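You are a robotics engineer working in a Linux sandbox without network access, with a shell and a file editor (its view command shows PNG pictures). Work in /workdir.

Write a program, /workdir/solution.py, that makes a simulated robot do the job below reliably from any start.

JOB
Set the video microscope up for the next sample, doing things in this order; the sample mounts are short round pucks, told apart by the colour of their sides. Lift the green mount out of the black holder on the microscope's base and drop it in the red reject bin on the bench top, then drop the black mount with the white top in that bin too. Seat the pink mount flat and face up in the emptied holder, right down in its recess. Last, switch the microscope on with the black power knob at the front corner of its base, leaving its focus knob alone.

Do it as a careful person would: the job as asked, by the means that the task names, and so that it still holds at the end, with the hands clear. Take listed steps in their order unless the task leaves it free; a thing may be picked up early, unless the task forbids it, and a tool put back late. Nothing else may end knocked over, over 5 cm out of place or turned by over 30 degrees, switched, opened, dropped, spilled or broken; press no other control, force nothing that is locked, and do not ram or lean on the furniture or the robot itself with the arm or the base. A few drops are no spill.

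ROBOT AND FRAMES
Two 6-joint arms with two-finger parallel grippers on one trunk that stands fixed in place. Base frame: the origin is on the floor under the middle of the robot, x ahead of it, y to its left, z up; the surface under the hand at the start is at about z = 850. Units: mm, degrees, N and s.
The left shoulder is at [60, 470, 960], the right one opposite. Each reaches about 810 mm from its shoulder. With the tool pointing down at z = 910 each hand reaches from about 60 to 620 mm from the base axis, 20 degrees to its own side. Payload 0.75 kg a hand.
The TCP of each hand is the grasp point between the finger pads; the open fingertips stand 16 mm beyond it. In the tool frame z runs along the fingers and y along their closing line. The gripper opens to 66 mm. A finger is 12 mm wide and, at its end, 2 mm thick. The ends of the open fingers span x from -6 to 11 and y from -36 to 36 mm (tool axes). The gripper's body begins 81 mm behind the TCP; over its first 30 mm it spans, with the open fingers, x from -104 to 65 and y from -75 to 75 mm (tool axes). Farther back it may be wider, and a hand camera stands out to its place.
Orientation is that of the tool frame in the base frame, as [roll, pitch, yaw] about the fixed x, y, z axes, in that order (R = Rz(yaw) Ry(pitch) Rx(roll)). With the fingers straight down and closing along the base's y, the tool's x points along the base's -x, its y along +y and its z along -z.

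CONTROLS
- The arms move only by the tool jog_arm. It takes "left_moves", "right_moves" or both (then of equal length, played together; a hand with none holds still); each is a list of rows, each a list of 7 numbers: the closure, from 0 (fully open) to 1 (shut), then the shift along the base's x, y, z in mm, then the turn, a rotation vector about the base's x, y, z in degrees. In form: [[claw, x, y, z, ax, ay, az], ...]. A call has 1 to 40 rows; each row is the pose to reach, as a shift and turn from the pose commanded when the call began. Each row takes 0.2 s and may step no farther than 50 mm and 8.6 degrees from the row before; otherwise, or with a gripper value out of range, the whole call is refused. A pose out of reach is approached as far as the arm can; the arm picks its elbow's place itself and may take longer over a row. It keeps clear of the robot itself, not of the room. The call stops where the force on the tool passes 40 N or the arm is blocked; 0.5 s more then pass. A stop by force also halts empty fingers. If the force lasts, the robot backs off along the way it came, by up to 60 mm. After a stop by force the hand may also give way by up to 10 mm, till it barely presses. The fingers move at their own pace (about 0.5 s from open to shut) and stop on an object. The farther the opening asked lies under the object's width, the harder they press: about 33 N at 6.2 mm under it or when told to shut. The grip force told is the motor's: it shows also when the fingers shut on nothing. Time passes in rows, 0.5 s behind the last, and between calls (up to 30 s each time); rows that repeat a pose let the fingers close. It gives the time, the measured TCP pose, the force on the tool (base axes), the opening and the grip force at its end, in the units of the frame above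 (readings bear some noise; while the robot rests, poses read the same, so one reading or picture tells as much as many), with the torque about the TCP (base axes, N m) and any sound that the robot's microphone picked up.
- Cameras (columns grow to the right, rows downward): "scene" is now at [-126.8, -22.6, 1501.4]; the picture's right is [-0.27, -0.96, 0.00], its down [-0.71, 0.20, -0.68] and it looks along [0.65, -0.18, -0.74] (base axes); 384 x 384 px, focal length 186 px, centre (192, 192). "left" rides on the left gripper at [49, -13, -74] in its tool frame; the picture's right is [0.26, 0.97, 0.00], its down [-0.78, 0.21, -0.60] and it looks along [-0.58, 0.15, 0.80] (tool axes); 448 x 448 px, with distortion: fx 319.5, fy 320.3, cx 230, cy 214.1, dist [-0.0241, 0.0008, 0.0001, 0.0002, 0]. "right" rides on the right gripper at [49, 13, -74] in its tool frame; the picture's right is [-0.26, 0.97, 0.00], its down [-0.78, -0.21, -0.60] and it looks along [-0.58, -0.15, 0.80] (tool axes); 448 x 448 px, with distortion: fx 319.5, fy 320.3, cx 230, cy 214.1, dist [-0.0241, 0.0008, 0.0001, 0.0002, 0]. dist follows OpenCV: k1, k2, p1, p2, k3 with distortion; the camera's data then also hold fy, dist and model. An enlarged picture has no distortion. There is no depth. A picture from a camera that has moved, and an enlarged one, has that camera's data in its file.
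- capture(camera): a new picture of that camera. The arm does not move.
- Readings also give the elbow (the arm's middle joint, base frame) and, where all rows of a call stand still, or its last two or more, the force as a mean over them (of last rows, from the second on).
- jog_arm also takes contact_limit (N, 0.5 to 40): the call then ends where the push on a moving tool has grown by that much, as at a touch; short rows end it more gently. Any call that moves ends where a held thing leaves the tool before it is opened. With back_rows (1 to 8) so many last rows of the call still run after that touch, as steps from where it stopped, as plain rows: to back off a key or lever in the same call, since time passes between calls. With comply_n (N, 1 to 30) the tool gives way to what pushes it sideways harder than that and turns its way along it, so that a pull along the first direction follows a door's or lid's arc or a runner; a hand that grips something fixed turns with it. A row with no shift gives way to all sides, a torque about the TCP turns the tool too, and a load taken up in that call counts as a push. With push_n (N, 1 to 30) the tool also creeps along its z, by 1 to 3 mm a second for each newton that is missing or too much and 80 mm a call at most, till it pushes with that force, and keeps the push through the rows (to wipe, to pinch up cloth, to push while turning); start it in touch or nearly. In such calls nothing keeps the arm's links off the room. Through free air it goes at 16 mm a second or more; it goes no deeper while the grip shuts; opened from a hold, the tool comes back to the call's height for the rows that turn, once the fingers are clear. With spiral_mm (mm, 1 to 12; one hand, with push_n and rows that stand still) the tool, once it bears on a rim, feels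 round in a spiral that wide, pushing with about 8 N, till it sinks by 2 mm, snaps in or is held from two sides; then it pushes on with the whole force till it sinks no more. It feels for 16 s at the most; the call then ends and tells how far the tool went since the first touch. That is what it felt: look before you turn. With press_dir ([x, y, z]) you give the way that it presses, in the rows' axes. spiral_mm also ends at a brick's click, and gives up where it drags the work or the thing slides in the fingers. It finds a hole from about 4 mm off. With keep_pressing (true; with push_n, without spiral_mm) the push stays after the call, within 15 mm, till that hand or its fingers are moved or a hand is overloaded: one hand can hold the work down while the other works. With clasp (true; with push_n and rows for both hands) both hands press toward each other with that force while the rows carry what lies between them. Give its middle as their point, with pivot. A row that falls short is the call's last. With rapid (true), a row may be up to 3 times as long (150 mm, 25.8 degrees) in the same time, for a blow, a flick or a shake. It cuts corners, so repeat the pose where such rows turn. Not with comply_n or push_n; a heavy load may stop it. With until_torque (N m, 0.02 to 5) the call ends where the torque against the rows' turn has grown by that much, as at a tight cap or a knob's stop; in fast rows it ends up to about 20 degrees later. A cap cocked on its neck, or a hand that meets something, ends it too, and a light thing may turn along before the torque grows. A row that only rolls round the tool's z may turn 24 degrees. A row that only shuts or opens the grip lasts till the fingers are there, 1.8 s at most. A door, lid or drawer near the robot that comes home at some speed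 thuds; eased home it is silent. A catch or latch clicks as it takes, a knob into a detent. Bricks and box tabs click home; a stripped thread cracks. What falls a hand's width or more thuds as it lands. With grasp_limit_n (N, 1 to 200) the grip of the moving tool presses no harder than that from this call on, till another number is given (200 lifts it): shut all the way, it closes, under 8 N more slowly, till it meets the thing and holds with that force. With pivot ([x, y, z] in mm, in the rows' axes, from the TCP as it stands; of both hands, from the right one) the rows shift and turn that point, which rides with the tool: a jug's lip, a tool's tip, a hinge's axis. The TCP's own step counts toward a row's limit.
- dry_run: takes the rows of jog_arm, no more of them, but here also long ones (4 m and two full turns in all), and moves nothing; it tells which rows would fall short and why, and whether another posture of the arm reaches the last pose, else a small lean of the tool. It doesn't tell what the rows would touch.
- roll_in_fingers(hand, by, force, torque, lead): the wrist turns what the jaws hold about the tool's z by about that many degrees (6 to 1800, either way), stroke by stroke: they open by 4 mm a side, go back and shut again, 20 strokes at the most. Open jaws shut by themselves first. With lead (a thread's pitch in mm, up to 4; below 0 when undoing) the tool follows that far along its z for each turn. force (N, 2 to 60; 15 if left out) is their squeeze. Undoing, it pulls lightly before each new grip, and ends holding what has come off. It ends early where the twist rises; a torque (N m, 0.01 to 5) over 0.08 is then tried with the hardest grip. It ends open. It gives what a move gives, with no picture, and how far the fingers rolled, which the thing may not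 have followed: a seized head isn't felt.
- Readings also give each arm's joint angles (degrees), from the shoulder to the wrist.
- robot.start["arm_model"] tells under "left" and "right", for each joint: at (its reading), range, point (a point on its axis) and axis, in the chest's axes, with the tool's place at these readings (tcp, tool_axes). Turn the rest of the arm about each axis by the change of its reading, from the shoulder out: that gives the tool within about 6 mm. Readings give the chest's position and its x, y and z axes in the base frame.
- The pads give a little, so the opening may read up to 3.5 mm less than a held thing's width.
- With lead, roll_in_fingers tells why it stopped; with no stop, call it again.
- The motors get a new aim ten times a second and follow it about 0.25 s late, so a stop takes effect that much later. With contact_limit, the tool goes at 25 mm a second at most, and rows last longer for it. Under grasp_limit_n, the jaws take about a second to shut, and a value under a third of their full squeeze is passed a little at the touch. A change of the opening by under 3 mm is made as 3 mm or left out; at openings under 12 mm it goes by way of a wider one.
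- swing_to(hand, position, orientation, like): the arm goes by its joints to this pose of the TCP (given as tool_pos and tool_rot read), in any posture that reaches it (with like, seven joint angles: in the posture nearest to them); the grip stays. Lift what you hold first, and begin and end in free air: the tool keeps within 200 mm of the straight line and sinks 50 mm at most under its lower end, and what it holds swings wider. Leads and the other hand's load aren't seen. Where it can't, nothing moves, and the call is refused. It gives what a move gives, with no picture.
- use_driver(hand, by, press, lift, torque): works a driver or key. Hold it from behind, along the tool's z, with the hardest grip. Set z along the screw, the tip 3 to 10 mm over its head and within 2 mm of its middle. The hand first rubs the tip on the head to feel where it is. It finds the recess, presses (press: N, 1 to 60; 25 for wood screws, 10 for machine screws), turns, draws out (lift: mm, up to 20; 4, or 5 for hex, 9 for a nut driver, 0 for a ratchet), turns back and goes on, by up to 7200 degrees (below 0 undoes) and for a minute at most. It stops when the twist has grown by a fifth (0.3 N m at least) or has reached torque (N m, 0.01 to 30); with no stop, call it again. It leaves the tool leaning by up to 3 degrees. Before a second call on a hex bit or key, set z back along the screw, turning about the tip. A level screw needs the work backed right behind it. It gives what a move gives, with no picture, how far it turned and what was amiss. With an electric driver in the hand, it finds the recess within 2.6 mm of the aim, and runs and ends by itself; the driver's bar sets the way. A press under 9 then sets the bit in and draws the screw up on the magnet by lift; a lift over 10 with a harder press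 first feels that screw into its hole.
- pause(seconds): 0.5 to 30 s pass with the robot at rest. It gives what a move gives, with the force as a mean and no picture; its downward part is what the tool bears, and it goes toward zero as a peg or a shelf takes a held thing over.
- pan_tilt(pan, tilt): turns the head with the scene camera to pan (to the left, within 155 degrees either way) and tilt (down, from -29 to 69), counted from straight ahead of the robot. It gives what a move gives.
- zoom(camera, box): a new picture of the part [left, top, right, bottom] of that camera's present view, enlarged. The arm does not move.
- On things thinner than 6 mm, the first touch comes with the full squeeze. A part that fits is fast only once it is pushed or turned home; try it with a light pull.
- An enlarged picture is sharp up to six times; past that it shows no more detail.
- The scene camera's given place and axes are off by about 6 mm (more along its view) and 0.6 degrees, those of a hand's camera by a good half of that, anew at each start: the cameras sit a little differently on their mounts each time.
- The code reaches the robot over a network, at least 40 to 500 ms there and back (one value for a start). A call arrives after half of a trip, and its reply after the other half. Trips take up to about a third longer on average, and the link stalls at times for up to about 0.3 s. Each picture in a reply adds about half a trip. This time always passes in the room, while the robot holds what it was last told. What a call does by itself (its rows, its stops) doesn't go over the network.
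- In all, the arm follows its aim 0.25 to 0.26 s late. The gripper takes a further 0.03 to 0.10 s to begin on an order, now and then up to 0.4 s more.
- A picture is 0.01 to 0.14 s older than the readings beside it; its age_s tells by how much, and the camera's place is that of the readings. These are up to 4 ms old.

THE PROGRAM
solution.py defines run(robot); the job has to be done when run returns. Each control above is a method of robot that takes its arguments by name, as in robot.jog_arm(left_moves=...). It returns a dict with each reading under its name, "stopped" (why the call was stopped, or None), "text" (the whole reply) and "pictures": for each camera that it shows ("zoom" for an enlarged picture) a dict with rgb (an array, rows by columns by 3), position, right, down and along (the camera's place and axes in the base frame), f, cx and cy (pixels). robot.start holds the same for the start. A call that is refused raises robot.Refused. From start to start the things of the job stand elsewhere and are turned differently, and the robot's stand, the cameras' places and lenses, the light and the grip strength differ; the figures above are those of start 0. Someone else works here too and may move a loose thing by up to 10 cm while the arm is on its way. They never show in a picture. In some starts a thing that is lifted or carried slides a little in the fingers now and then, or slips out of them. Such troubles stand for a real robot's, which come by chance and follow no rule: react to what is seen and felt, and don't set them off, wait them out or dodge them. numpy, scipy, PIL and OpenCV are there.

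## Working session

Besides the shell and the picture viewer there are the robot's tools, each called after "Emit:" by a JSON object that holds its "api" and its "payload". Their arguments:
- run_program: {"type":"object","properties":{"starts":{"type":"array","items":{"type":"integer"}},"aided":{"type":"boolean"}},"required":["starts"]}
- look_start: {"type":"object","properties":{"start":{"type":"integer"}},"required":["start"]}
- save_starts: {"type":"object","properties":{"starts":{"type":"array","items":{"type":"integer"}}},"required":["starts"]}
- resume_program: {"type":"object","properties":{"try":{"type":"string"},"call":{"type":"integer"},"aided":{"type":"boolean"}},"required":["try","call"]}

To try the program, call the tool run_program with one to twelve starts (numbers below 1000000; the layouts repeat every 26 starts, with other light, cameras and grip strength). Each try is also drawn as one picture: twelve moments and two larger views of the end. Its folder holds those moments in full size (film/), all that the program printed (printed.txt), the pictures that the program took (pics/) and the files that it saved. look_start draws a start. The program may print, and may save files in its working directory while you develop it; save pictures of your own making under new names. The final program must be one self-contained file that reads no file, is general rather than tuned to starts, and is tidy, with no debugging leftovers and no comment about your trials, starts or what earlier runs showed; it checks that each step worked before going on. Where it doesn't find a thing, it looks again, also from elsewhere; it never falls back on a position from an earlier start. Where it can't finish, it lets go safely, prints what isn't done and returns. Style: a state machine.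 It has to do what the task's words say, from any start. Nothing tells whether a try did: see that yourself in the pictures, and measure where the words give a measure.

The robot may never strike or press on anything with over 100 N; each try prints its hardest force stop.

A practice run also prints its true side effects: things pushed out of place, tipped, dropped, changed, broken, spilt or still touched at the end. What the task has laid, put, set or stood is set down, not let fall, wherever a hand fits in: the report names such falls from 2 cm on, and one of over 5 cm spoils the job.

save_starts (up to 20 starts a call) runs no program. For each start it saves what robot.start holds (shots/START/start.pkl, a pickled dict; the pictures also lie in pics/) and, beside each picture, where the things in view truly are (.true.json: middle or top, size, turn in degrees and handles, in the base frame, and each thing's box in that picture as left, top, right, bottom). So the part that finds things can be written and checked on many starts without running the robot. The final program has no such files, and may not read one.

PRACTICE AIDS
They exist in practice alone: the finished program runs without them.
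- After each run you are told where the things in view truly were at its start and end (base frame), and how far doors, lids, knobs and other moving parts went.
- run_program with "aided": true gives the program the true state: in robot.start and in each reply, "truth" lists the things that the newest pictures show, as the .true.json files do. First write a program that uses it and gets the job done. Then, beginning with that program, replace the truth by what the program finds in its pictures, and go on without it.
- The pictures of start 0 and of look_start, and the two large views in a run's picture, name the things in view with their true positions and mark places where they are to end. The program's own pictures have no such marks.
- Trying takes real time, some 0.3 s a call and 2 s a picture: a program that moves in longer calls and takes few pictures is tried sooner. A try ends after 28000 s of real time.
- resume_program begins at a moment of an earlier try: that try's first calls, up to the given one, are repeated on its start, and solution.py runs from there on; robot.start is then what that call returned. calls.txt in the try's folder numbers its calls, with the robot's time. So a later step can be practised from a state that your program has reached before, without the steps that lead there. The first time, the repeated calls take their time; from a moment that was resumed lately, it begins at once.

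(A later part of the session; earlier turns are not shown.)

```bash
cd /workdir; cat dev/src/40_arm.py
```

```text
# ------------------------------------------------------------------------------------------
# One arm: kinematics, what its pictures tell of its true pose, and moves against its friction
# ------------------------------------------------------------------------------------------

UPPER_ARM, FOREARM, HAND = np.array([59.55, 0.0, 300.0]), 300.0, 199.8
JOINT_LOW = np.array([-120, -60, 8, -160, 12, -168.0])
JOINT_HIGH = np.array([120, 68, 165, 160, 122, 168.0])
FULL_OPENING = 66.0

# A joint trails its command: by SAG at the middle of a dead band that is SLACK wide each way.
SAG = np.array([0.0, -1.15, -0.4, 0.0, 0.0, 0.0])
SLACK = np.array([0.18, 1.0, 0.45, 0.28, 0.28, 0.25])
FINE = np.array([0.03, 0.04, 0.06, 0.2, 0.12, 0.3])

# The readings' errors: joint offsets, a shift of the whole arm, and a rest that fades as it moves.
OFFSET_SIGMAS, SHIFT_SIGMAS = (2.0, 0.7, 0.7, 3.5, 1.5, 2.0), (9.0, 9.0, 2.0)
REST_SIGMAS = (1.5, 1.5, 1.5, 0.4, 0.4, 0.4)


class Trouble(Exception):
    """A step did not work out; the job looks again and goes on from what it finds."""


class Arm:
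    def __init__(self, robot, side):
        self.robot, self.side = robot, side
        self.sign = 1 if side == "right" else -1
        self.shoulder = np.array([60.0, -470.0 * self.sign, 960.0])
        self.error = np.zeros(15)
        self.doubt = spread(*OFFSET_SIGMAS, *SHIFT_SIGMAS, *REST_SIGMAS)
        self.slack = SLACK.copy()
        self.lead = np.zeros(6)     # where each joint's command lies in its dead band
        self.joints = None
        self.read(robot.start)
        self.joints_at_look = self.joints
        self.camera = inverse(self.forward(self.joints)) @ View(robot.start["pictures"][side]).at
        self.camera_set = self.calibrated = False
        self.claw = 1 - min(self.opening / FULL_OPENING, 1.0)
        self.held = None            # the Mount in the fingers, posed in the tool frame

    # Kinematics

    def links(self, joints):
        """The elbow, the wrist and the tool's axes."""
        s = self.sign
        axes = rot_z(s * joints[0]) @ rot_y(joints[1])
        elbow = self.shoulder + axes @ UPPER_ARM
        axes = axes @ rot_y(joints[2])
        wrist = elbow + FOREARM * axes[:, 2]
        return elbow, wrist, axes @ rot_z(s * joints[3]) @ rot_y(joints[4]) @ rot_z(s * joints[5])

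    def forward(self, joints):
        _, wrist, axes = self.links(joints)
        return pose(wrist + HAND * axes[:, 2], axes)

    def stretch(self, at):
        return norm(at[:3, 3] - HAND * at[:3, 2] - self.shoulder)

    def solve(self, at):
        """The joint angles for a tool pose, elbow up and wrist bent forward; None if too far."""
        wrist = at[:3, 3] - HAND * at[:3, 2] - self.shoulder
        upper = norm(UPPER_ARM)
        cosine = (wrist @ wrist - upper ** 2 - FOREARM ** 2) / (2 * upper * FOREARM)
        if abs(cosine) >= 1:
            return None
        bend, crank = np.arccos(cosine), np.arctan2(UPPER_ARM[0], UPPER_ARM[2])
        shoulder = np.degrees(np.arctan2(norm(wrist[:2]), wrist[2]) - crank
                              - np.arctan2(FOREARM * np.sin(bend), upper + FOREARM * cosine))
        elbow = np.degrees(bend + crank)
        rest = (rot_z(bearing(wrist)) @ rot_y(shoulder + elbow)).T @ at[:3, :3]
        return np.array([self.sign * bearing(wrist), shoulder, elbow, self.sign * bearing(rest[:, 2]),
                         angle_between(rest[:, 2], UP), self.sign * bearing((-rest[2, 0], rest[2, 1]))])

    def true_pose(self, joints, error=None):
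        error = self.error if error is None else error
        return nudged(self.forward(joints + error[:6]), error[9:] + np.r_[error[6:9], 0, 0, 0])

    def joints_for(self, at):
        """The readings at which the tool truly has that pose; None where the arm should not go."""
        joints = self.solve(nudged(at, -self.error[9:] - np.r_[self.error[6:9], 0, 0, 0]))
        if joints is None:
            return None
        joints = joints - self.error[:6]
        return joints if np.all((joints > JOINT_LOW) & (joints < JOINT_HIGH)) else None

    @property
    def at(self):
        return self.true_pose(self.joints)

    def solids(self):
        """Rough shapes of the arm as it stands, in the base frame."""
        elbow, wrist, _ = self.links(self.joints + self.error[:6])
        block = np.array(box(*[(-34, 34)] * 3), float)
        parts = [np.vstack([a + block, b + block]) for a, b in ((self.shoulder, elbow), (elbow, wrist))]
        parts += [apply(self.at, corners) for corners in hand_parts(self.opening, self.camera)]
        return [Solid(corners) for corners in parts]

    # Readings and pictures

    def read(self, reply):
        axes = Rotation.from_euler("xyz", reply[self.side + "_tool_rot"], degrees=True).as_matrix()
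        told = np.delete(np.array(reply[self.side + "_joint angles"], float), 2)
        joints = self.solve(pose(reply[self.side + "_tool_pos"], axes))
        if joints is None or np.abs(joints - told).max() > 2:
            joints = told
        self.joints = joints
        self.opening = float(reply[self.side + "_gripper_width"])

    def rest(self, seconds=0.5):
        before = self.joints
        self.read(self.robot.pause(seconds=seconds))
        self.lead = np.clip(self.lead - (self.joints - before), -self.slack, self.slack)

    def take_view(self):
        """A picture of the hand camera, posed where the camera is believed to be."""
        self.rest()
        view = View(self.robot.capture(camera=self.side)["pictures"][self.side])
        keep = np.exp(-np.sqrt((norm(self.joints - self.joints_at_look) + 0.3) / 60))
        fade = np.r_[np.ones(9), np.full(6, keep)]
        self.error = self.error * fade
        self.doubt = self.doubt * np.outer(fade, fade)
        self.doubt[9:, 9:] += (1 - keep ** 2) * spread(*REST_SIGMAS)
        self.joints_at_look = self.joints
        if not self.camera_set:
            self.set_camera(view)
        view.at = self.at @ self.camera
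        view.riders = [Body(finger_solids(self.opening), inverse(self.camera))]
        return view

    def set_camera(self, view):
        """Finds how the camera truly sits on the hand from the outlines of the open fingers."""
        view.at = self.camera
        fingers = Body(finger_solids(self.opening, "black"), np.eye(4))
        match = view.fit([fingers], [], {view: spread(3, 3, 4, 0.05, 0.05, 0.05)}, (30, 16, 8, 4, 2))
        if match.share > 0.5:
            self.camera, self.camera_set = view.at, True

    def camera_slopes(self):
        base = self.at @ self.camera
        return np.column_stack([step_between(base, self.true_pose(self.joints, self.error + step) @ self.camera)
                                for step in 0.01 * np.eye(15)]) / 0.01

    def camera_doubt(self):
        slopes = self.camera_slopes()
        return slopes @ self.doubt @ slopes.T

    def learn(self, camera_at, remaining):
        """Takes in the camera's pose as fitted to a picture, with the covariance that remains."""
        slopes, before = self.camera_slopes(), self.camera_doubt()
        gain = self.doubt @ slopes.T @ np.linalg.inv(before)
        for _ in range(2):
            self.error = self.error + gain @ step_between(self.at @ self.camera, camera_at)
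        self.doubt = self.doubt - gain @ (before - remaining) @ gain.T

    # Moves

    def line(self, start, goal, gap=10.0):
        """Joint angles along a straight move of the tool; None if it leaves the arm's range."""
        step = step_between(start, goal)
        count = int(max(norm(step[:3]) / gap, norm(step[3:]) / 4)) + 1
        path = [self.joints_for(nudged(start, step * (i + 1) / count)) for i in range(count)]
        if any(joints is None for joints in path):
            return None
        return None if count > 1 and np.abs(np.diff(path, axis=0)).max() > 30 else path

    def timed(self, path, speed):
        """The path cut into rows of at most speed mm, easing in and out."""
        path = np.array([self.joints, *path])
        poses = [self.forward(joints) for joints in path]
        steps = [step_between(a, b) for a, b in zip(poses, poses[1:])]
        lengths = [max(norm(s[:3]), 5 * norm(s[3:]), 4 * np.abs(d).max(), 1e-6)
                   for s, d in zip(steps, np.diff(path, axis=0))]
        marks = np.r_[0, np.cumsum(lengths)]
        rows, done = [], 0.0
        while done < marks[-1]:
            done = min(done + min(speed, 5 + done, 2.5 + 0.45 * (marks[-1] - done)), marks[-1])
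            rows.append(np.array([np.interp(done, marks, column) for column in path.T]))
        return rows

    def follow(self, path, speed=30.0, **limits):
        """Runs along a path of joint angles, each joint's command leading it through its friction.
        Returns why the robot stopped short, or None."""
        rows = self.timed(path, speed)
        while rows:
            start, lead_before = self.joints, self.lead
            aim, lead, heading = start.copy(), self.lead.copy(), np.zeros(6)
            origin = last = self.forward(start + lead + SAG)
            moves = []
            while rows and len(moves) < 36:
                going = np.abs(rows[0] - aim) > FINE
                heading[going] = np.sign(rows[0] - aim)[going]
                aim[going] = rows.pop(0)[going]
                lead[going] = (heading * self.slack)[going]
                step = step_between(last, self.forward(aim + lead + SAG))
                pieces = int(max(norm(step[:3]) / 46, norm(step[3:]) / 8)) + 1
                for i in range(pieces):
                    row = step_between(origin, nudged(last, step * (i + 1) / pieces))
                    moves.append([float(value) for value in (self.claw, *row)])
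                last = nudged(last, step)
            reply = self.robot.jog_arm(**{self.side + "_moves": moves + moves[-1:]}, **limits)
            self.read(reply)
            if reply["stopped"]:
                self.lead = np.zeros(6)
                return reply["stopped"]
            self.note_friction(start, lead_before, aim + lead, heading)
        return None

    def note_friction(self, start, lead_before, command, heading):
        """Keeps track of the dead bands from how each joint answered its command."""
        trailing = command - self.joints
        moved = (self.joints - start) * heading > FINE
        crossed = moved & (lead_before * heading < 0) & (np.abs(self.joints - start) < 6)
        stuck = ~moved & (trailing * heading > self.slack)
        extra = (trailing * heading - self.slack) / 2
        self.slack = np.clip(self.slack + np.where(crossed | stuck, 0.6 * extra, 0), 0.4 * SLACK, 1.8 * SLACK)
        self.lead = np.where(moved, heading * self.slack, np.clip(trailing, -self.slack, self.slack))

    def run(self, path, speed=30.0):
        if path is None:
            raise Trouble(f"the {self.side} arm cannot reach there")
        stopped = self.follow(path, speed)
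        if self.held and self.opening < MOUNT_HEIGHT - 6:
            colour, self.held = self.held.colour, None
            raise Trouble(f"the {colour} mount slipped out of the fingers")
        if stopped:
            raise Trouble(f"the {self.side} arm was stopped: {stopped}")

    def go(self, goal, speed=12.0, tolerance=3.0, tries=3):
        """A straight move, made good until the tool is within tolerance of the goal."""
        for _ in range(tries):
            self.run(self.line(self.at, goal), speed)
            if norm(self.at[:3, 3] - goal[:3, 3]) < tolerance:
                return

    def set_opening(self, opening):
        self.claw = 1 - min(float(opening) / FULL_OPENING, 1.0)
        before = self.joints
        self.read(self.robot.jog_arm(**{self.side + "_moves": [[self.claw, 0, 0, 0, 0, 0, 0]] * 4}))
        self.lead = np.clip(self.lead - (self.joints - before), -self.slack, self.slack)
```

```bash
cd /workdir; cat dev/src/50_bench.py
```

```text
# ------------------------------------------------------------------------------------------
# The bench: where its things are, as the cameras show them
# ------------------------------------------------------------------------------------------

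HEAD_POSES = ((0, 45), (-30, 45), (30, 45), (0, 28))
TILES = ((-170, 130), (-190, -130), (-130, -390))      # from the holder; they cover the work area
SEARCH_SPOTS = ((-260, -80), (-240, -330), (-100, -340), (-260, 130), (-130, -100), (-130, 120))


class Bench:
    def __init__(self, robot, arms):
        self.robot, self.arms = robot, arms
        self.scope = self.knob = self.bin = self.neighbours = None
        self.mounts = {}                # those that are known to stand free, by colour
        self.overview = None
        self.scene_fix = np.eye(4)      # how the scene camera truly sits

    def bodies(self, but=None):
        found = (self.scope, self.knob, self.bin, *self.mounts.values())
        return [body for body in found if body is not None and body is not but]

    def spot(self, x, y, z=0.0):
        return apply(self.scope.at, (x, y, z))

    def in_bin(self, point, margin=0.0):
        return self.bin is not None and within(self.bin.local(point), BIN_XS, BIN_YS, margin)

    def in_holder(self, point):
        return norm(self.scope.local(point)[:2]) < RECESS_HALF

    def is_open(self, point):
        """Whether the point is in the work area, where a hand can get."""
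        local = self.scope.local(point)
        return within(local, (-430, 130), (-620, 400)) and all(
            solid.distance(local[None])[0] > 0 for solid in self.neighbours.solids)

    def levels(self, point):
        """The heights on which a mount may rest there."""
        local, heights = self.scope.local(point), []
        if norm(local[:2]) < 32:
            heights.append(RECESS_FLOOR if norm(local[:2]) < 8 else HOLDER_TOP)
        elif within(local, BASE_XS, BASE_YS, 3):
            heights.append(BASE_TOP)
        if not within(local, BASE_XS, BASE_YS, 8):
            heights.append(3.0 if self.in_bin(point) else 0.0)
        return BENCH_Z + np.array(heights)

    # The scene camera

    def turn_head(self, pan, tilt):
        self.robot.pan_tilt(pan=pan, tilt=tilt)
        self.robot.pause(seconds=0.5)
        self.overview = View(self.robot.capture(camera="scene")["pictures"]["scene"])

    def zoom(self, pixel, half):
        half = min(max(half, 32), self.overview.size.min() / 2)
        u, v = np.clip(pixel, half, self.overview.size - half)
        area = [float(edge) for edge in (u - half, v - half, u + half, v + half)]
        view = View(self.robot.zoom(camera="scene", box=area)["pictures"]["zoom"])
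        view.at = view.at @ self.scene_fix
        view.riders = [Body(arm.solids(), inverse(view.at)) for arm in self.arms]
        return view

    def scene_view(self, point, radius):
        return self.zoom(self.overview.project(point), radius * self.overview.scale(point))

    def find_microscope(self):
        """Finds the microscope by the green mount in its holder, and sets the scene camera by it."""
        for head in HEAD_POSES:
            self.turn_head(*head)
            wide = self.zoom(self.overview.size / 2, 0.7 * self.overview.focal[0])
            for patch in wide.patches("green", 9)[:3]:
                place = wide.on_level(patch.mean(axis=0), BENCH_Z + RECESS_FLOOR + MOUNT_HEIGHT / 2)
                if place is not None and self.fit_microscope(self.scene_view(place + (0, -60, 50), 230), place):
                    return True
        return False

    def fit_microscope(self, view, near):
        green, given = Mount("green", pose(near)), view.at
        for patch in view.patches("green", 20)[:1]:
            view.centre_on(green, [], patch)
        for yaw in (0, 8, -8, 16, -16, 24, -24, 32, -32):
            view.at = given
            scope = Body(microscope_solids(), pose((*green.place[:2], BENCH_Z), rot_z(yaw)))
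            free = {scope: spread(20, 20, 0, 0, 0, 3), view: spread(6, 6, 8, 0.6, 0.6, 0.6)}
            if view.fit([scope], [green], free, (16, 12, 8, 5, 3, 2)).share > 0.6:
                self.scope, self.scene_fix = scope, inverse(given) @ view.at
                self.neighbours = Body(neighbour_solids(), scope.at)
                self.knob = Body(knob_solids(np.eye(4), "power"), scope.at @ pose(POWER_KNOB, rot_z(KNOB_OFF)))
                self.notice_knob(view)
                self.notice_mount(view, "green")
                return True
        return False

    def scan(self, colours):
        """Looks over the whole work area for the bin and the mounts of those colours."""
        for colour in colours:
            self.mounts.pop(colour, None)
        views = [self.scene_view(self.spot(x, y), 240) for x, y in TILES]
        for view in reversed(views):
            if self.notice_bin(view):
                break
        for colour in colours:
            score, mount = self.search(views, colour)
            if score > 0.5:
                self.mounts[colour] = mount

    def is_bare(self, view, point, radius):
        """Whether the picture shows nothing but light bench top around the point."""
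        ring = np.vstack([cylinder(r, (0,), sides=16) for r in np.linspace(5, radius, 5)]) + point
        colours = view.colours_at(view.project(ring)[None])[0]
        plain = (colours.min(axis=1) > 0.5) & (np.ptp(colours, axis=1) < 0.13)
        return bool(np.mean(plain & view.shows(ring)) > 0.96)

    # Finding things in any picture

    def notice_knob(self, view):
        """Measures how the power knob is turned; None if the picture does not tell."""
        best, angle = 0.55, None
        for guess in np.arange(-90, 90, 22.5):
            knob = Body(self.knob.solids, self.scope.at @ pose(POWER_KNOB, rot_z(guess)))
            view.fit([knob], self.bodies(self.knob), {knob: spread(1.5, 1.5, 0.5, 0, 0, 12)}, (6, 3, 2))
            score, sight = view.likeness(knob, self.bodies(self.knob))
            if score > best and sight > 0.6:
                best, angle = score, (knob.yaw - self.scope.yaw + 90) % 180 - 90
        if angle is not None:
            self.knob.at = self.scope.at @ pose(POWER_KNOB, rot_z(angle))
        return angle

    def notice_bin(self, view):
        """Finds the bin where it was, or else by its red patch; False if the picture does not show it."""
        others = [body for body in self.bodies(self.bin) if not self.in_bin(body.place)]
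        solids = self.bin.solids if self.bin else bin_solids()

        def settled(body):
            reach = np.clip(12 * view.scale(body.place), 8, 20)
            match = view.fit([body], others, {body: spread(15, 15, 2, 0, 0, 8)}, (reach, reach / 2, 4, 3))
            body.at = pose((*body.place[:2], BENCH_Z), rot_z(body.yaw))
            score, sight = view.likeness(body, others)
            return score * (sight > 0.3), body

        found = [settled(Body(solids, self.bin.at))] if self.bin else []
        if not found or found[0][0] < 0.85:
            patches = view.patches("red", 300)
            place = view.on_level(np.vstack(patches).mean(axis=0), BENCH_Z + 50) if patches else None
            if place is not None:
                guesses = [Body(solids, pose(place - 50 * UP, rot_z(yaw))) for yaw in range(0, 360, 15)]
                for guess in guesses:
                    view.centre_on(guess, others, np.vstack(patches))
                guesses.sort(key=lambda guess: -view.likeness(guess, others)[0])
                found += [settled(guess) for guess in guesses[:5]]
        score, body = max(found, key=lambda pair: pair[0], default=(0, None))
        if score > 0.78:
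            self.bin = body
        return score > 0.78

    def settle(self, view, mount, loose=False):
        """Fits a guessed mount to the picture and tells how well it is then shown."""
        others = self.bodies(self.mounts.get(mount.colour))
        lean = 12 if loose else 0
        free = {mount: spread(8, 8, 3 if loose else 0.5, lean, lean, 0 if abs(mount.axis[2]) > 0.99 else 15)}
        reach = np.clip(6 * view.scale(mount.place), 4, 16)
        match = view.fit([mount], others, free, (reach, reach / 2, 2))
        score, sight = view.likeness(mount, others)
        if mount.colour == "black":     # much else is black, so its outline has to match as well
            score *= min(1.0, match.share / 0.55)
        return score * min(1.0, sight / 0.45)

    def search(self, views, colour):
        """The best showing of that mount anywhere in the pictures: (score, mount)."""
        lying = [rot_z(yaw) @ rot_y(90) for yaw in range(0, 360 if colour in TWO_TONED else 180, 30)]
        others, best = self.bodies(self.mounts.get(colour)), (0.0, None)
        for family, penalty in (([np.eye(3)], 0.0), ([rot_y(180)] + lying, 0.08)):
            samples = [Mount(colour, pose(axes=axes)) for axes in family]
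            guesses = [(view.likeness(guess, others)[0], view, guess) for view in views
                       for patch, sample in product(view.patches(colour, 12)[:14], samples)
                       for guess in self.guesses(view, sample, patch, others)]
            for _, view, guess in sorted(guesses, key=lambda entry: -entry[0])[:4]:
                best = max(best, (self.settle(view, guess) - penalty, guess), key=lambda found: found[0])
            if best[0] > 0.68 or colour == "blue":
                break
        return best

    def guesses(self, view, sample, patch, others):
        """Mounts turned like the sample that would rest on something and show as that patch."""
        found = []
        for level in BENCH_Z + np.array([0.0, BASE_TOP, RECESS_FLOOR]):
            place = view.on_level(patch.mean(axis=0), level + sample.depth)
            if place is None or not self.is_open(place):
                continue
            if not 0.08 < len(patch) / (view.scale(place) ** 2 * 4 * MOUNT_RADIUS ** 2) < 1.8:
                continue
            knobs = [self.knob.place, self.spot(*FOCUS_KNOB), self.spot(*CAPTURE_BUTTON)]
            if min(norm(np.cross(knob + 8 * UP - view.place, view.ray(patch.mean(axis=0)))) for knob in knobs) < 12:
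                continue
            mount = sample.posed(pose(place, sample.at[:3, :3]))
            view.centre_on(mount, others, patch)
            for height in self.levels(mount.place):
                if abs(height - level) < 4:
                    found.append(mount.posed(pose((*mount.place[:2], height + mount.depth), mount.at[:3, :3])))
        return found

    def notice_mount(self, view, colour):
        """Finds the mount where it was, or else anywhere in the picture; None if it is not shown."""
        found = []
        if colour in self.mounts:
            mount = self.mounts[colour].posed(self.mounts[colour].at)
            found.append((self.settle(view, mount), mount))
        if not found or found[0][0] < 0.75:
            found.append(self.search([view], colour))
        score, mount = max(found, key=lambda pair: pair[0])
        if score < 0.55:
            return None
        self.mounts[colour] = mount
        self.notice_face(view, mount)
        return mount

    def notice_face(self, view, mount):
        """Turns a mount of one colour end for end if the specimen shows that its face is the other end."""
        toward = view.place - mount.place
        slant = mount.axis @ toward / norm(toward)
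        end = np.sign(slant) * MOUNT_HEIGHT / 2
        points = apply(mount.at, np.vstack([cylinder(r, (end,), sides=12) for r in (1.5, 3.5)]))
        if mount.colour == "pink" and abs(slant) > 0.3 and view.sees(points, self.bodies(mount)):
            plain = has_colour("pink", view.colours_at(view.project(points)[None])).mean() > 0.85
            if plain == (slant > 0):
                mount.at = mount.at @ pose(axes=rot_y(180))

    # The hand cameras

    def look(self, arm):
        """A picture of the hand camera. What it shows of the microscope corrects the arm's pose."""
        view = arm.take_view()
        if arm.held:
            self.notice_held(arm, view)
        believed, doubt = view.at, arm.camera_doubt()
        for searching in (False, True):
            begin_at = view.turned_onto(self.scope) if searching else None
            match = view.fit([self.scope, self.knob], self.bodies(), {view: doubt}, (12, 8, 5, 3, 2), begin_at)
            view.anchored = match.share > 0.6 and match.hits > 40 and match.surprise < 7
            if view.anchored:
                arm.learn(view.at, match.doubts[view])
                break
            view.at = believed
            if match.expected < 80:
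                break
        return view

    def notice_held(self, arm, view):
        """Measures how the mount lies in the fingers."""
        axes = arm.at[:3, :3]
        frame = np.kron(np.eye(2), axes)
        doubt = frame @ spread(6, 0.7, 6, 2, 14, 2) @ frame.T
        found = []
        for shift in ((0, 0, 0), (6, 0, 3), (0, 0, 8), (-5, 0, 0), (10, 0, 8)):
            mount = arm.held.posed(shifted(arm.at @ arm.held.at, axes @ shift))
            view.fit([mount], [], {mount: doubt}, (16, 10, 6, 3, 2))
            found.append((view.likeness(mount, [])[0], mount))
            if found[-1][0] > 0.85:
                break
        view.held_score, mount = max(found, key=lambda pair: pair[0])
        if view.held_score > 0.6:
            arm.held = mount.posed(inverse(arm.at) @ mount.at)
        view.riders.append(arm.held.posed(inverse(arm.camera) @ arm.held.at))

    def shows_in_bin(self, view, colour, count):
        """Whether the picture shows that mount's side in the bin, or as many white faces as count."""
        self.notice_bin(view)

        def faces(shade):
            """How much of that colour is seen down in the bin, counted in faces of a mount."""
            total = 0.0
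            for patch in view.patches(shade, 12):
                place = view.on_level(patch.mean(axis=0), BENCH_Z + 20)
                if place is not None and self.in_bin(place, -8) and view.sees(place[None], [self.bin]):
                    share = len(patch) / (np.pi * (view.scale(place) * MOUNT_RADIUS) ** 2)
                    total += share * (share < 2.6)
            return total

        return faces(colour) > 0.08 or faces("white") > count - 0.4

    def is_seated(self, view, colour):
        mount = self.notice_mount(view, colour)
        if not (mount and view.anchored and self.in_holder(mount.place)):
            return False
        score = self.settle(view, mount, loose=True)
        sunk = self.scope.local(mount.place) - (0, 0, RECESS_FLOOR + MOUNT_HEIGHT / 2)
        return score > 0.6 and abs(sunk[2]) < 1.5 and np.abs(sunk[:2]).max() < 6 and angle_between(mount.axis, UP) < 4

    def look_for(self, arm, colour, around=False):
        """Finds the mount with the hand camera; that it rests on its support corrects the arm's pose.
        With around, the other things in the picture are found anew, too."""
        view = self.look(arm)
        if around:
            self.notice_bin(view)
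            for other in [c for c, mount in self.mounts.items() if c != colour and view.sees(mount.place[None], [])]:
                self.notice_mount(view, other)
        mount = self.notice_mount(view, colour)
        if mount and abs(mount.axis[2]) > 0.99:
            seen = mount.posed(mount.at)
            free = {view: arm.camera_doubt(), seen: spread(8, 8, 0.5, 0.3, 0.3, 0)}
            match = view.fit([seen], self.bodies(mount), free, (4, 3, 2))
            if match.share > 0.5 and match.surprise < 6:
                arm.learn(view.at, match.doubts[view])
                mount.at = pose(seen.place, mount.at[:3, :3])
        return mount
```

```bash
cd /workdir; cat dev/src/60_plan.py
```

```text
# ------------------------------------------------------------------------------------------
# Planning: tool poses that the arms reach well, and ways to them that touch nothing
# ------------------------------------------------------------------------------------------

GRIP_POINT = np.array([2.5, 0.0, 6.0])      # where a mount's axis lies between the pads (tool frame)
WIDE, HOLDING = 58.0, 37.0                  # openings of the fingers
HOVER, LIFT = 90.0, 14.0                    # how far from a grip the hand waits, and first lifts
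SLANT = 60                                  # the tool's tilt with which the hand fits under the lens
MOST_STRETCH = 582.0
LEAST_GAP, TRAVEL_GAP = 5.0, 24.0
OVER_BIN = BIN_HEIGHT + 55                  # how high the middle of a mount is carried over the bin
KNOB_OPENING, KNOB_OVERTURN = 30.0, 6.0
EASY_SOLIDS = ("base", "holder")            # like the bench top, these may be passed more closely


def tool_axes(azimuth, tilt):
    """The tool leaning by tilt from straight down, its fingers pointing toward azimuth."""
    return rot_z(azimuth) @ rot_y(180 - tilt)


def backed(at, distance):
    return shifted(at, -distance * at[:3, 2])


def lifted(at, height):
    return shifted(at, height * UP)


def grip_pose(mount, azimuth, tilt):
    if mount.lying:
        point = mount.place + 4 * mount.axis
    else:
        point = mount.place + (2.5 + 4 * abs(tilt) / SLANT) * UP
    axes = tool_axes(azimuth, tilt)
    return pose(point - axes @ GRIP_POINT, axes)


def put_pose(held, foot, azimuth, face):
    """The tool pose that brings the held mount to rest at foot, its face turned to face."""
    axis = held.axis
    closing = np.array([0.0, 1.0, 0.0]) - axis[1] * axis
    closing /= norm(closing)
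    across = rot_z(azimuth)[:, 1]
    axes = np.column_stack([face, across, np.cross(face, across)]) @ np.array([axis, closing, np.cross(axis, closing)])
    depth = MOUNT_HEIGHT / 2 if abs(face[2]) > 0.5 else MOUNT_RADIUS
    return pose(foot + depth * UP - axes @ held.place, axes)


class Option:
    """One way to do something with an arm: what it costs, the tool's pose, and how that was made."""

    def __init__(self, arm, at, cost=0.0, **details):
        self.arm, self.at, self.cost = arm, at, cost
        self.__dict__.update(details)


def cheapest(options):
    return min(filter(None, options), key=lambda option: option.cost, default=None)


class Planner:
    def __init__(self, bench, arms):
        self.bench, self.arms = bench, arms
        self.hand_shapes = {}

    # Room and reach

    def gap(self, arm, joints, opening, held=None, but=None):
        """How near the arm comes to anything, up to 40 mm."""
        key = arm.side, round(opening / 4)
        if key not in self.hand_shapes:
            self.hand_shapes[key] = hand_points(4 * key[1], arm.camera)
        at = arm.true_pose(joints)
        elbow, wrist, _ = arm.links(joints + arm.error[:6])
        forearm = np.linspace(elbow, wrist, 9)[:, None] + 32 * np.vstack([np.eye(3), -np.eye(3)])
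        points = [apply(at, self.hand_shapes[key]), forearm.reshape(-1, 3)]
        if held:
            points.append(apply(at, held.corners[::3]))
        points = np.vstack(points)
        least = min(40.0, points[:, 2].min() - BENCH_Z + 4)
        for body in filter(None, self.bench.bodies(but) + [self.bench.neighbours]):
            local = body.local(points)
            low, high = local.min(axis=0), local.max(axis=0)
            for solid in body.solids:
                if max((solid.low - high).max(), (low - solid.high).max()) < least:
                    near = local[np.all((local > solid.low - 40) & (local < solid.high + 40), axis=1)]
                    if len(near):
                        least = min(least, solid.distance(near).min() + 4 * (solid.name in EASY_SOLIDS))
        return least

    def strain(self, arm, at):
        """How awkward a pose is for the arm; None if it is too much so."""
        joints = arm.joints_for(at)
        stretch = np.inf if joints is None else arm.stretch(arm.forward(joints))
        if stretch > MOST_STRETCH or joints[4] < 20:
            return None
        return (max(stretch - 520, 0) ** 2 / 900 + max(260 - stretch, 0) / 20 + max(42 - joints[4], 0) ** 2 / 80
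                + max(joints[4] - 105, 0) / 5 + (joints[3] / 70) ** 2 + (joints[5] / 90) ** 2)

    def best(self, options, checks, but=None, least=LEAST_GAP):
        """The option with the least cost, counting strain and nearness at all its checks, each a
        (pose, opening, held mount or None); None if there is no fit one."""
        ranked = []
        for option in options:
            strain = self.strain(option.arm, option.at)
            if strain is not None:
                ranked.append((option.cost + strain, option))
        chosen, chosen_cost = None, np.inf
        for bound, option in sorted(ranked, key=lambda pair: pair[0]):
            if bound >= chosen_cost:
                break
            worst_strain, gap = 0.0, np.inf
            for at, opening, held in checks(option):
                strain = self.strain(option.arm, at)
                if strain is not None:
                    gap = min(gap, self.gap(option.arm, option.arm.joints_for(at), opening, held, but))
                if strain is None or gap < least:
                    break
                worst_strain = max(worst_strain, strain)
            else:
                cost = option.cost + worst_strain + max(16 - gap, 0) ** 2 / 16
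                if cost < chosen_cost:
                    chosen, chosen_cost, option.gap = option, cost, gap
        if chosen:
            chosen.cost = chosen_cost
        return chosen

    @staticmethod
    def approach(option):
        """The checks for taking or leaving a mount."""
        raised = lifted(option.at, LIFT)
        return ([(backed(option.at, distance), option.opening, None) for distance in (0, 25, 55, HOVER)]
                + [(backed(raised, distance), HOLDING, None) for distance in (0, 45, HOVER)])

    # Choices

    def viewpoint(self, arm, point, tilt, distance):
        """A pose well clear of everything from which the hand camera sees the point."""
        options = []
        for aside, short in product(range(-36, 37, 12), range(0, 400, 40)):
            azimuth = bearing(point - arm.shoulder) + aside
            axes = tool_axes(azimuth, tilt)
            place = point - short * rot_z(azimuth)[:, 0] - axes @ (-0.3 * distance, 0, distance)
            options.append(Option(arm, pose(place, axes), short / 40 + (aside / 40) ** 2))
        return self.best(options, lambda option: [(option.at, arm.opening, arm.held)], least=38)

    def grip(self, arm, mount, tilts, azimuths=None, openings=(WIDE, 48)):
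        radial = bearing(mount.place - arm.shoulder)
        if azimuths is None and mount.lying:
            azimuths = bearing(mount.axis) + np.array([0, 180])
        elif azimuths is None:
            azimuths = radial + np.r_[np.arange(-48, 49, 8), np.arange(60, 121, 15), -np.arange(60, 121, 15)]
        options = [Option(arm, grip_pose(mount, azimuth, tilt), abs(tilt - 15) / 40 + (WIDE - opening) / 5,
                          azimuth=azimuth, tilt=tilt, opening=opening)
                   for azimuth, tilt, opening in product(azimuths, tilts, openings)]
        return self.best(options, self.approach, self.bench.mounts.get(mount.colour))

    def put(self, arm, held, foot, face_up=True, azimuths=None):
        """How to set the held mount down: face up, or else as it best can on its side."""
        if azimuths is None:
            azimuths = bearing(foot - arm.shoulder) + np.r_[np.arange(-48, 49, 6), -90, -70, 70, 90]
        options = []
        for azimuth in azimuths:
            forward = rot_z(azimuth)[:, 0]
            faces = {True: [UP], False: [-UP], None: [forward, -forward]}[face_up]
            options += [Option(arm, put_pose(held, foot, azimuth, face), (WIDE - opening) / 5,
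                               azimuth=azimuth, face=face, foot=foot, opening=opening)
                        for face in faces for opening in (WIDE, 48)]
        return self.best(options, self.approach, self.bench.mounts.get(held.colour))

    def drop(self, arm, held):
        """Where to let go in or over the bin."""
        options = []
        radial = bearing(self.bench.bin.place - arm.shoulder)
        axes = [(tool_axes(radial + azimuth, tilt), tilt) for azimuth, tilt in
                [*product(range(-90, 91, 30), (0,)), *product((-40, -20, 0, 20, 40), (20, 40, 55, 70))]]
        for x, y, height in product((-60, -35, -10, 15, 40), (-26, 0, 26), (62, 90, 115, 140)):
            place = apply(self.bench.bin.at, (x, y, height))
            cost = height / 30 + ((x + 10) / 50) ** 2 + (y / 24) ** 2
            options += [Option(arm, pose(place - turned @ held.place, turned), cost, height=height)
                        for turned, tilt in axes
                        if arm.stretch(pose(place - turned @ held.place, turned)) < MOST_STRETCH + 20]

        def checks(option):
            heights = np.linspace(0, OVER_BIN - option.height, 3)
            return [(lifted(option.at, height), 50, held) for height in heights]

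        return self.best(options, checks, self.bench.mounts.get(held.colour), least=11)

    def knob_turn(self, arm):
        """The tool's poses from gripping the power knob's bar to past its on mark."""
        knob, scope = self.bench.knob, self.bench.scope
        start, end = wrapped(knob.yaw - scope.yaw), KNOB_ON - KNOB_OVERTURN
        angles = np.linspace(start, end, 13)
        point, radial = knob.place + (BAR_TOP - 6) * UP, bearing(knob.place - arm.shoulder)
        options = []
        for lean, toward, along, flip in product((0, 10, 18, 26, 34), (-24, -12, 0, 12, 24), (1.0, 0.5, 0.0), (0, 180)):
            poses, sideways = [], 0.0
            for angle in angles:
                direction = radial + toward + along * (angle - (KNOB_OFF + KNOB_ON) / 2)
                leaning = turn(-lean * rot_z(direction)[:, 1])
                fingers = leaning @ -UP
                closing = rot_z(scope.yaw + angle + flip)[:, 1]
                closing = closing - UP * (closing @ fingers) / fingers[2]
                closing /= norm(closing)
                axes = np.column_stack([np.cross(closing, fingers), closing, fingers])
                poses.append(pose(point - axes @ (3.0, 0, 10.0), axes))
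                sideways = max(sideways, abs(closing[2]))
            options.append(Option(arm, poses[0], lean / 30 + 10 * sideways + (1 - along), poses=poses))

        def checks(option):
            return ([(at, KNOB_OPENING, None) for at in option.poses[::3]]
                    + [(lifted(option.poses[end], height), KNOB_OPENING, None) for end in (0, -1) for height in (25, 50)])

        return self.best(options, checks, knob)

    # Routes: which arm takes a mount how, and whether it has to be set down on the way

    def direct(self, arm, mount, goal):
        """The grip from which the arm can bring the mount to its goal, or None."""
        if goal == "holder":
            grip = self.grip(arm, mount, (SLANT,)) if mount.axis[2] > 0.9 else None
        else:
            grip = self.grip(arm, mount, self.tilts_for(mount))
        if not grip:
            return None
        held = mount.posed(inverse(grip.at) @ mount.at)
        onward = self.seat(arm, held) if goal == "holder" else self.drop(arm, held)
        if not onward:
            return None
        grip.cost += onward.cost
        grip.goal = goal
        return grip

    def seat(self, arm, held, azimuths=None):
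        return self.put(arm, held, self.bench.spot(0, 0, RECESS_FLOOR), azimuths=azimuths)

    def tilts_for(self, mount):
        if self.bench.in_holder(mount.place):
            return (SLANT - 5, SLANT, SLANT + 5)
        return (-15, 0, 15, 30, 45, SLANT) if mount.lying else (0, 15, 30, 45, SLANT)

    def relay(self, mount, goal, spots):
        """The best grip from which the mount can be set down at one of the spots, so that some arm
        can take it on from there. A mount for the holder is turned toward face up on the way."""
        if goal != "holder" or mount.axis[2] > 0.9:
            face_up, tilts = None if mount.lying else bool(mount.axis[2] > 0), self.tilts_for(mount)
        else:
            face_up, tilts = True if mount.lying else None, (-40, -30, 50, SLANT)
        rest = {True: np.eye(3), False: rot_y(180), None: rot_y(90)}[face_up]
        grips = [grip for arm in self.arms for tilt in tilts if (grip := self.grip(arm, mount, (tilt,)))]
        routes = []
        for spot in spots:
            ways = []
            for grip in grips:
                put = self.put(grip.arm, mount.posed(inverse(grip.at) @ mount.at), spot, face_up)
                if put:
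                    ways.append(Option(grip.arm, grip.at, grip.cost + put.cost, goal="bench", spot=spot, face_up=face_up,
                                       azimuth=grip.azimuth, tilt=grip.tilt, opening=grip.opening))
            way = cheapest(ways)
            if way and goal == "holder" and not face_up:
                routes.append(way)
            elif way:
                there = mount.posed(pose(spot, rest))
                there.at = lifted(there.at, there.depth)
                onward = cheapest(self.direct(arm, there, goal) for arm in self.arms)
                if onward:
                    way.cost += onward.cost
                    routes.append(way)
            if len(routes) >= 4:
                break
        return cheapest(routes)

    # Ways

    def way(self, arm, goal, but=None):
        """Legs of joint angles from where the arm is to the goal, as low as is safe; None if none."""
        start, end = arm.at, arm.joints_for(goal)
        if end is None:
            return None
        gap = lambda joints: self.gap(arm, joints, arm.opening, arm.held, but)
        ends = [(start[:3, 3], gap(arm.joints)), (goal[:3, 3], gap(end))]

        def leg(a, b, straight):
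            if straight:
                path = arm.line(a, b)
            else:
                first, last = arm.joints if a is start else arm.joints_for(a), arm.joints_for(b)
                if first is None or last is None:
                    return None
                path = list(np.linspace(first, last, int(np.abs(last - first).max() / 1.5) + 2)[1:])
            for joints in path or []:
                place = arm.true_pose(joints)[:3, 3]
                needed = min(TRAVEL_GAP, *(there - 1.5 + 0.2 * norm(place - point) for point, there in ends))
                if gap(joints) < needed or (straight and joints[4] < 18):
                    return None
            return path

        def legs(*poses):
            found = []
            for a, b in zip(poses, poses[1:]):
                if norm(step_between(a, b)) > 0.5:
                    found.append(leg(a, b, True) or leg(a, b, False))
                    if found[-1] is None:
                        return None
            return found

        def raised(at, z, drawn):
            inward = -drawn * rot_z(bearing(at[:3, 3] - arm.shoulder))[:, 0]
            return shifted(at, inward + UP * max(z - at[2, 3], 0))

        if (found := legs(start, goal)) is not None:
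            return found
        lowest = min(start[2, 3], goal[2, 3])
        for rise, drawn in product((25, 50, 80, 120, 170, 230), (0, 50, 110)):
            if found := legs(start, raised(start, lowest + rise, drawn), raised(goal, lowest + rise, drawn), goal):
                return found
        return None
```

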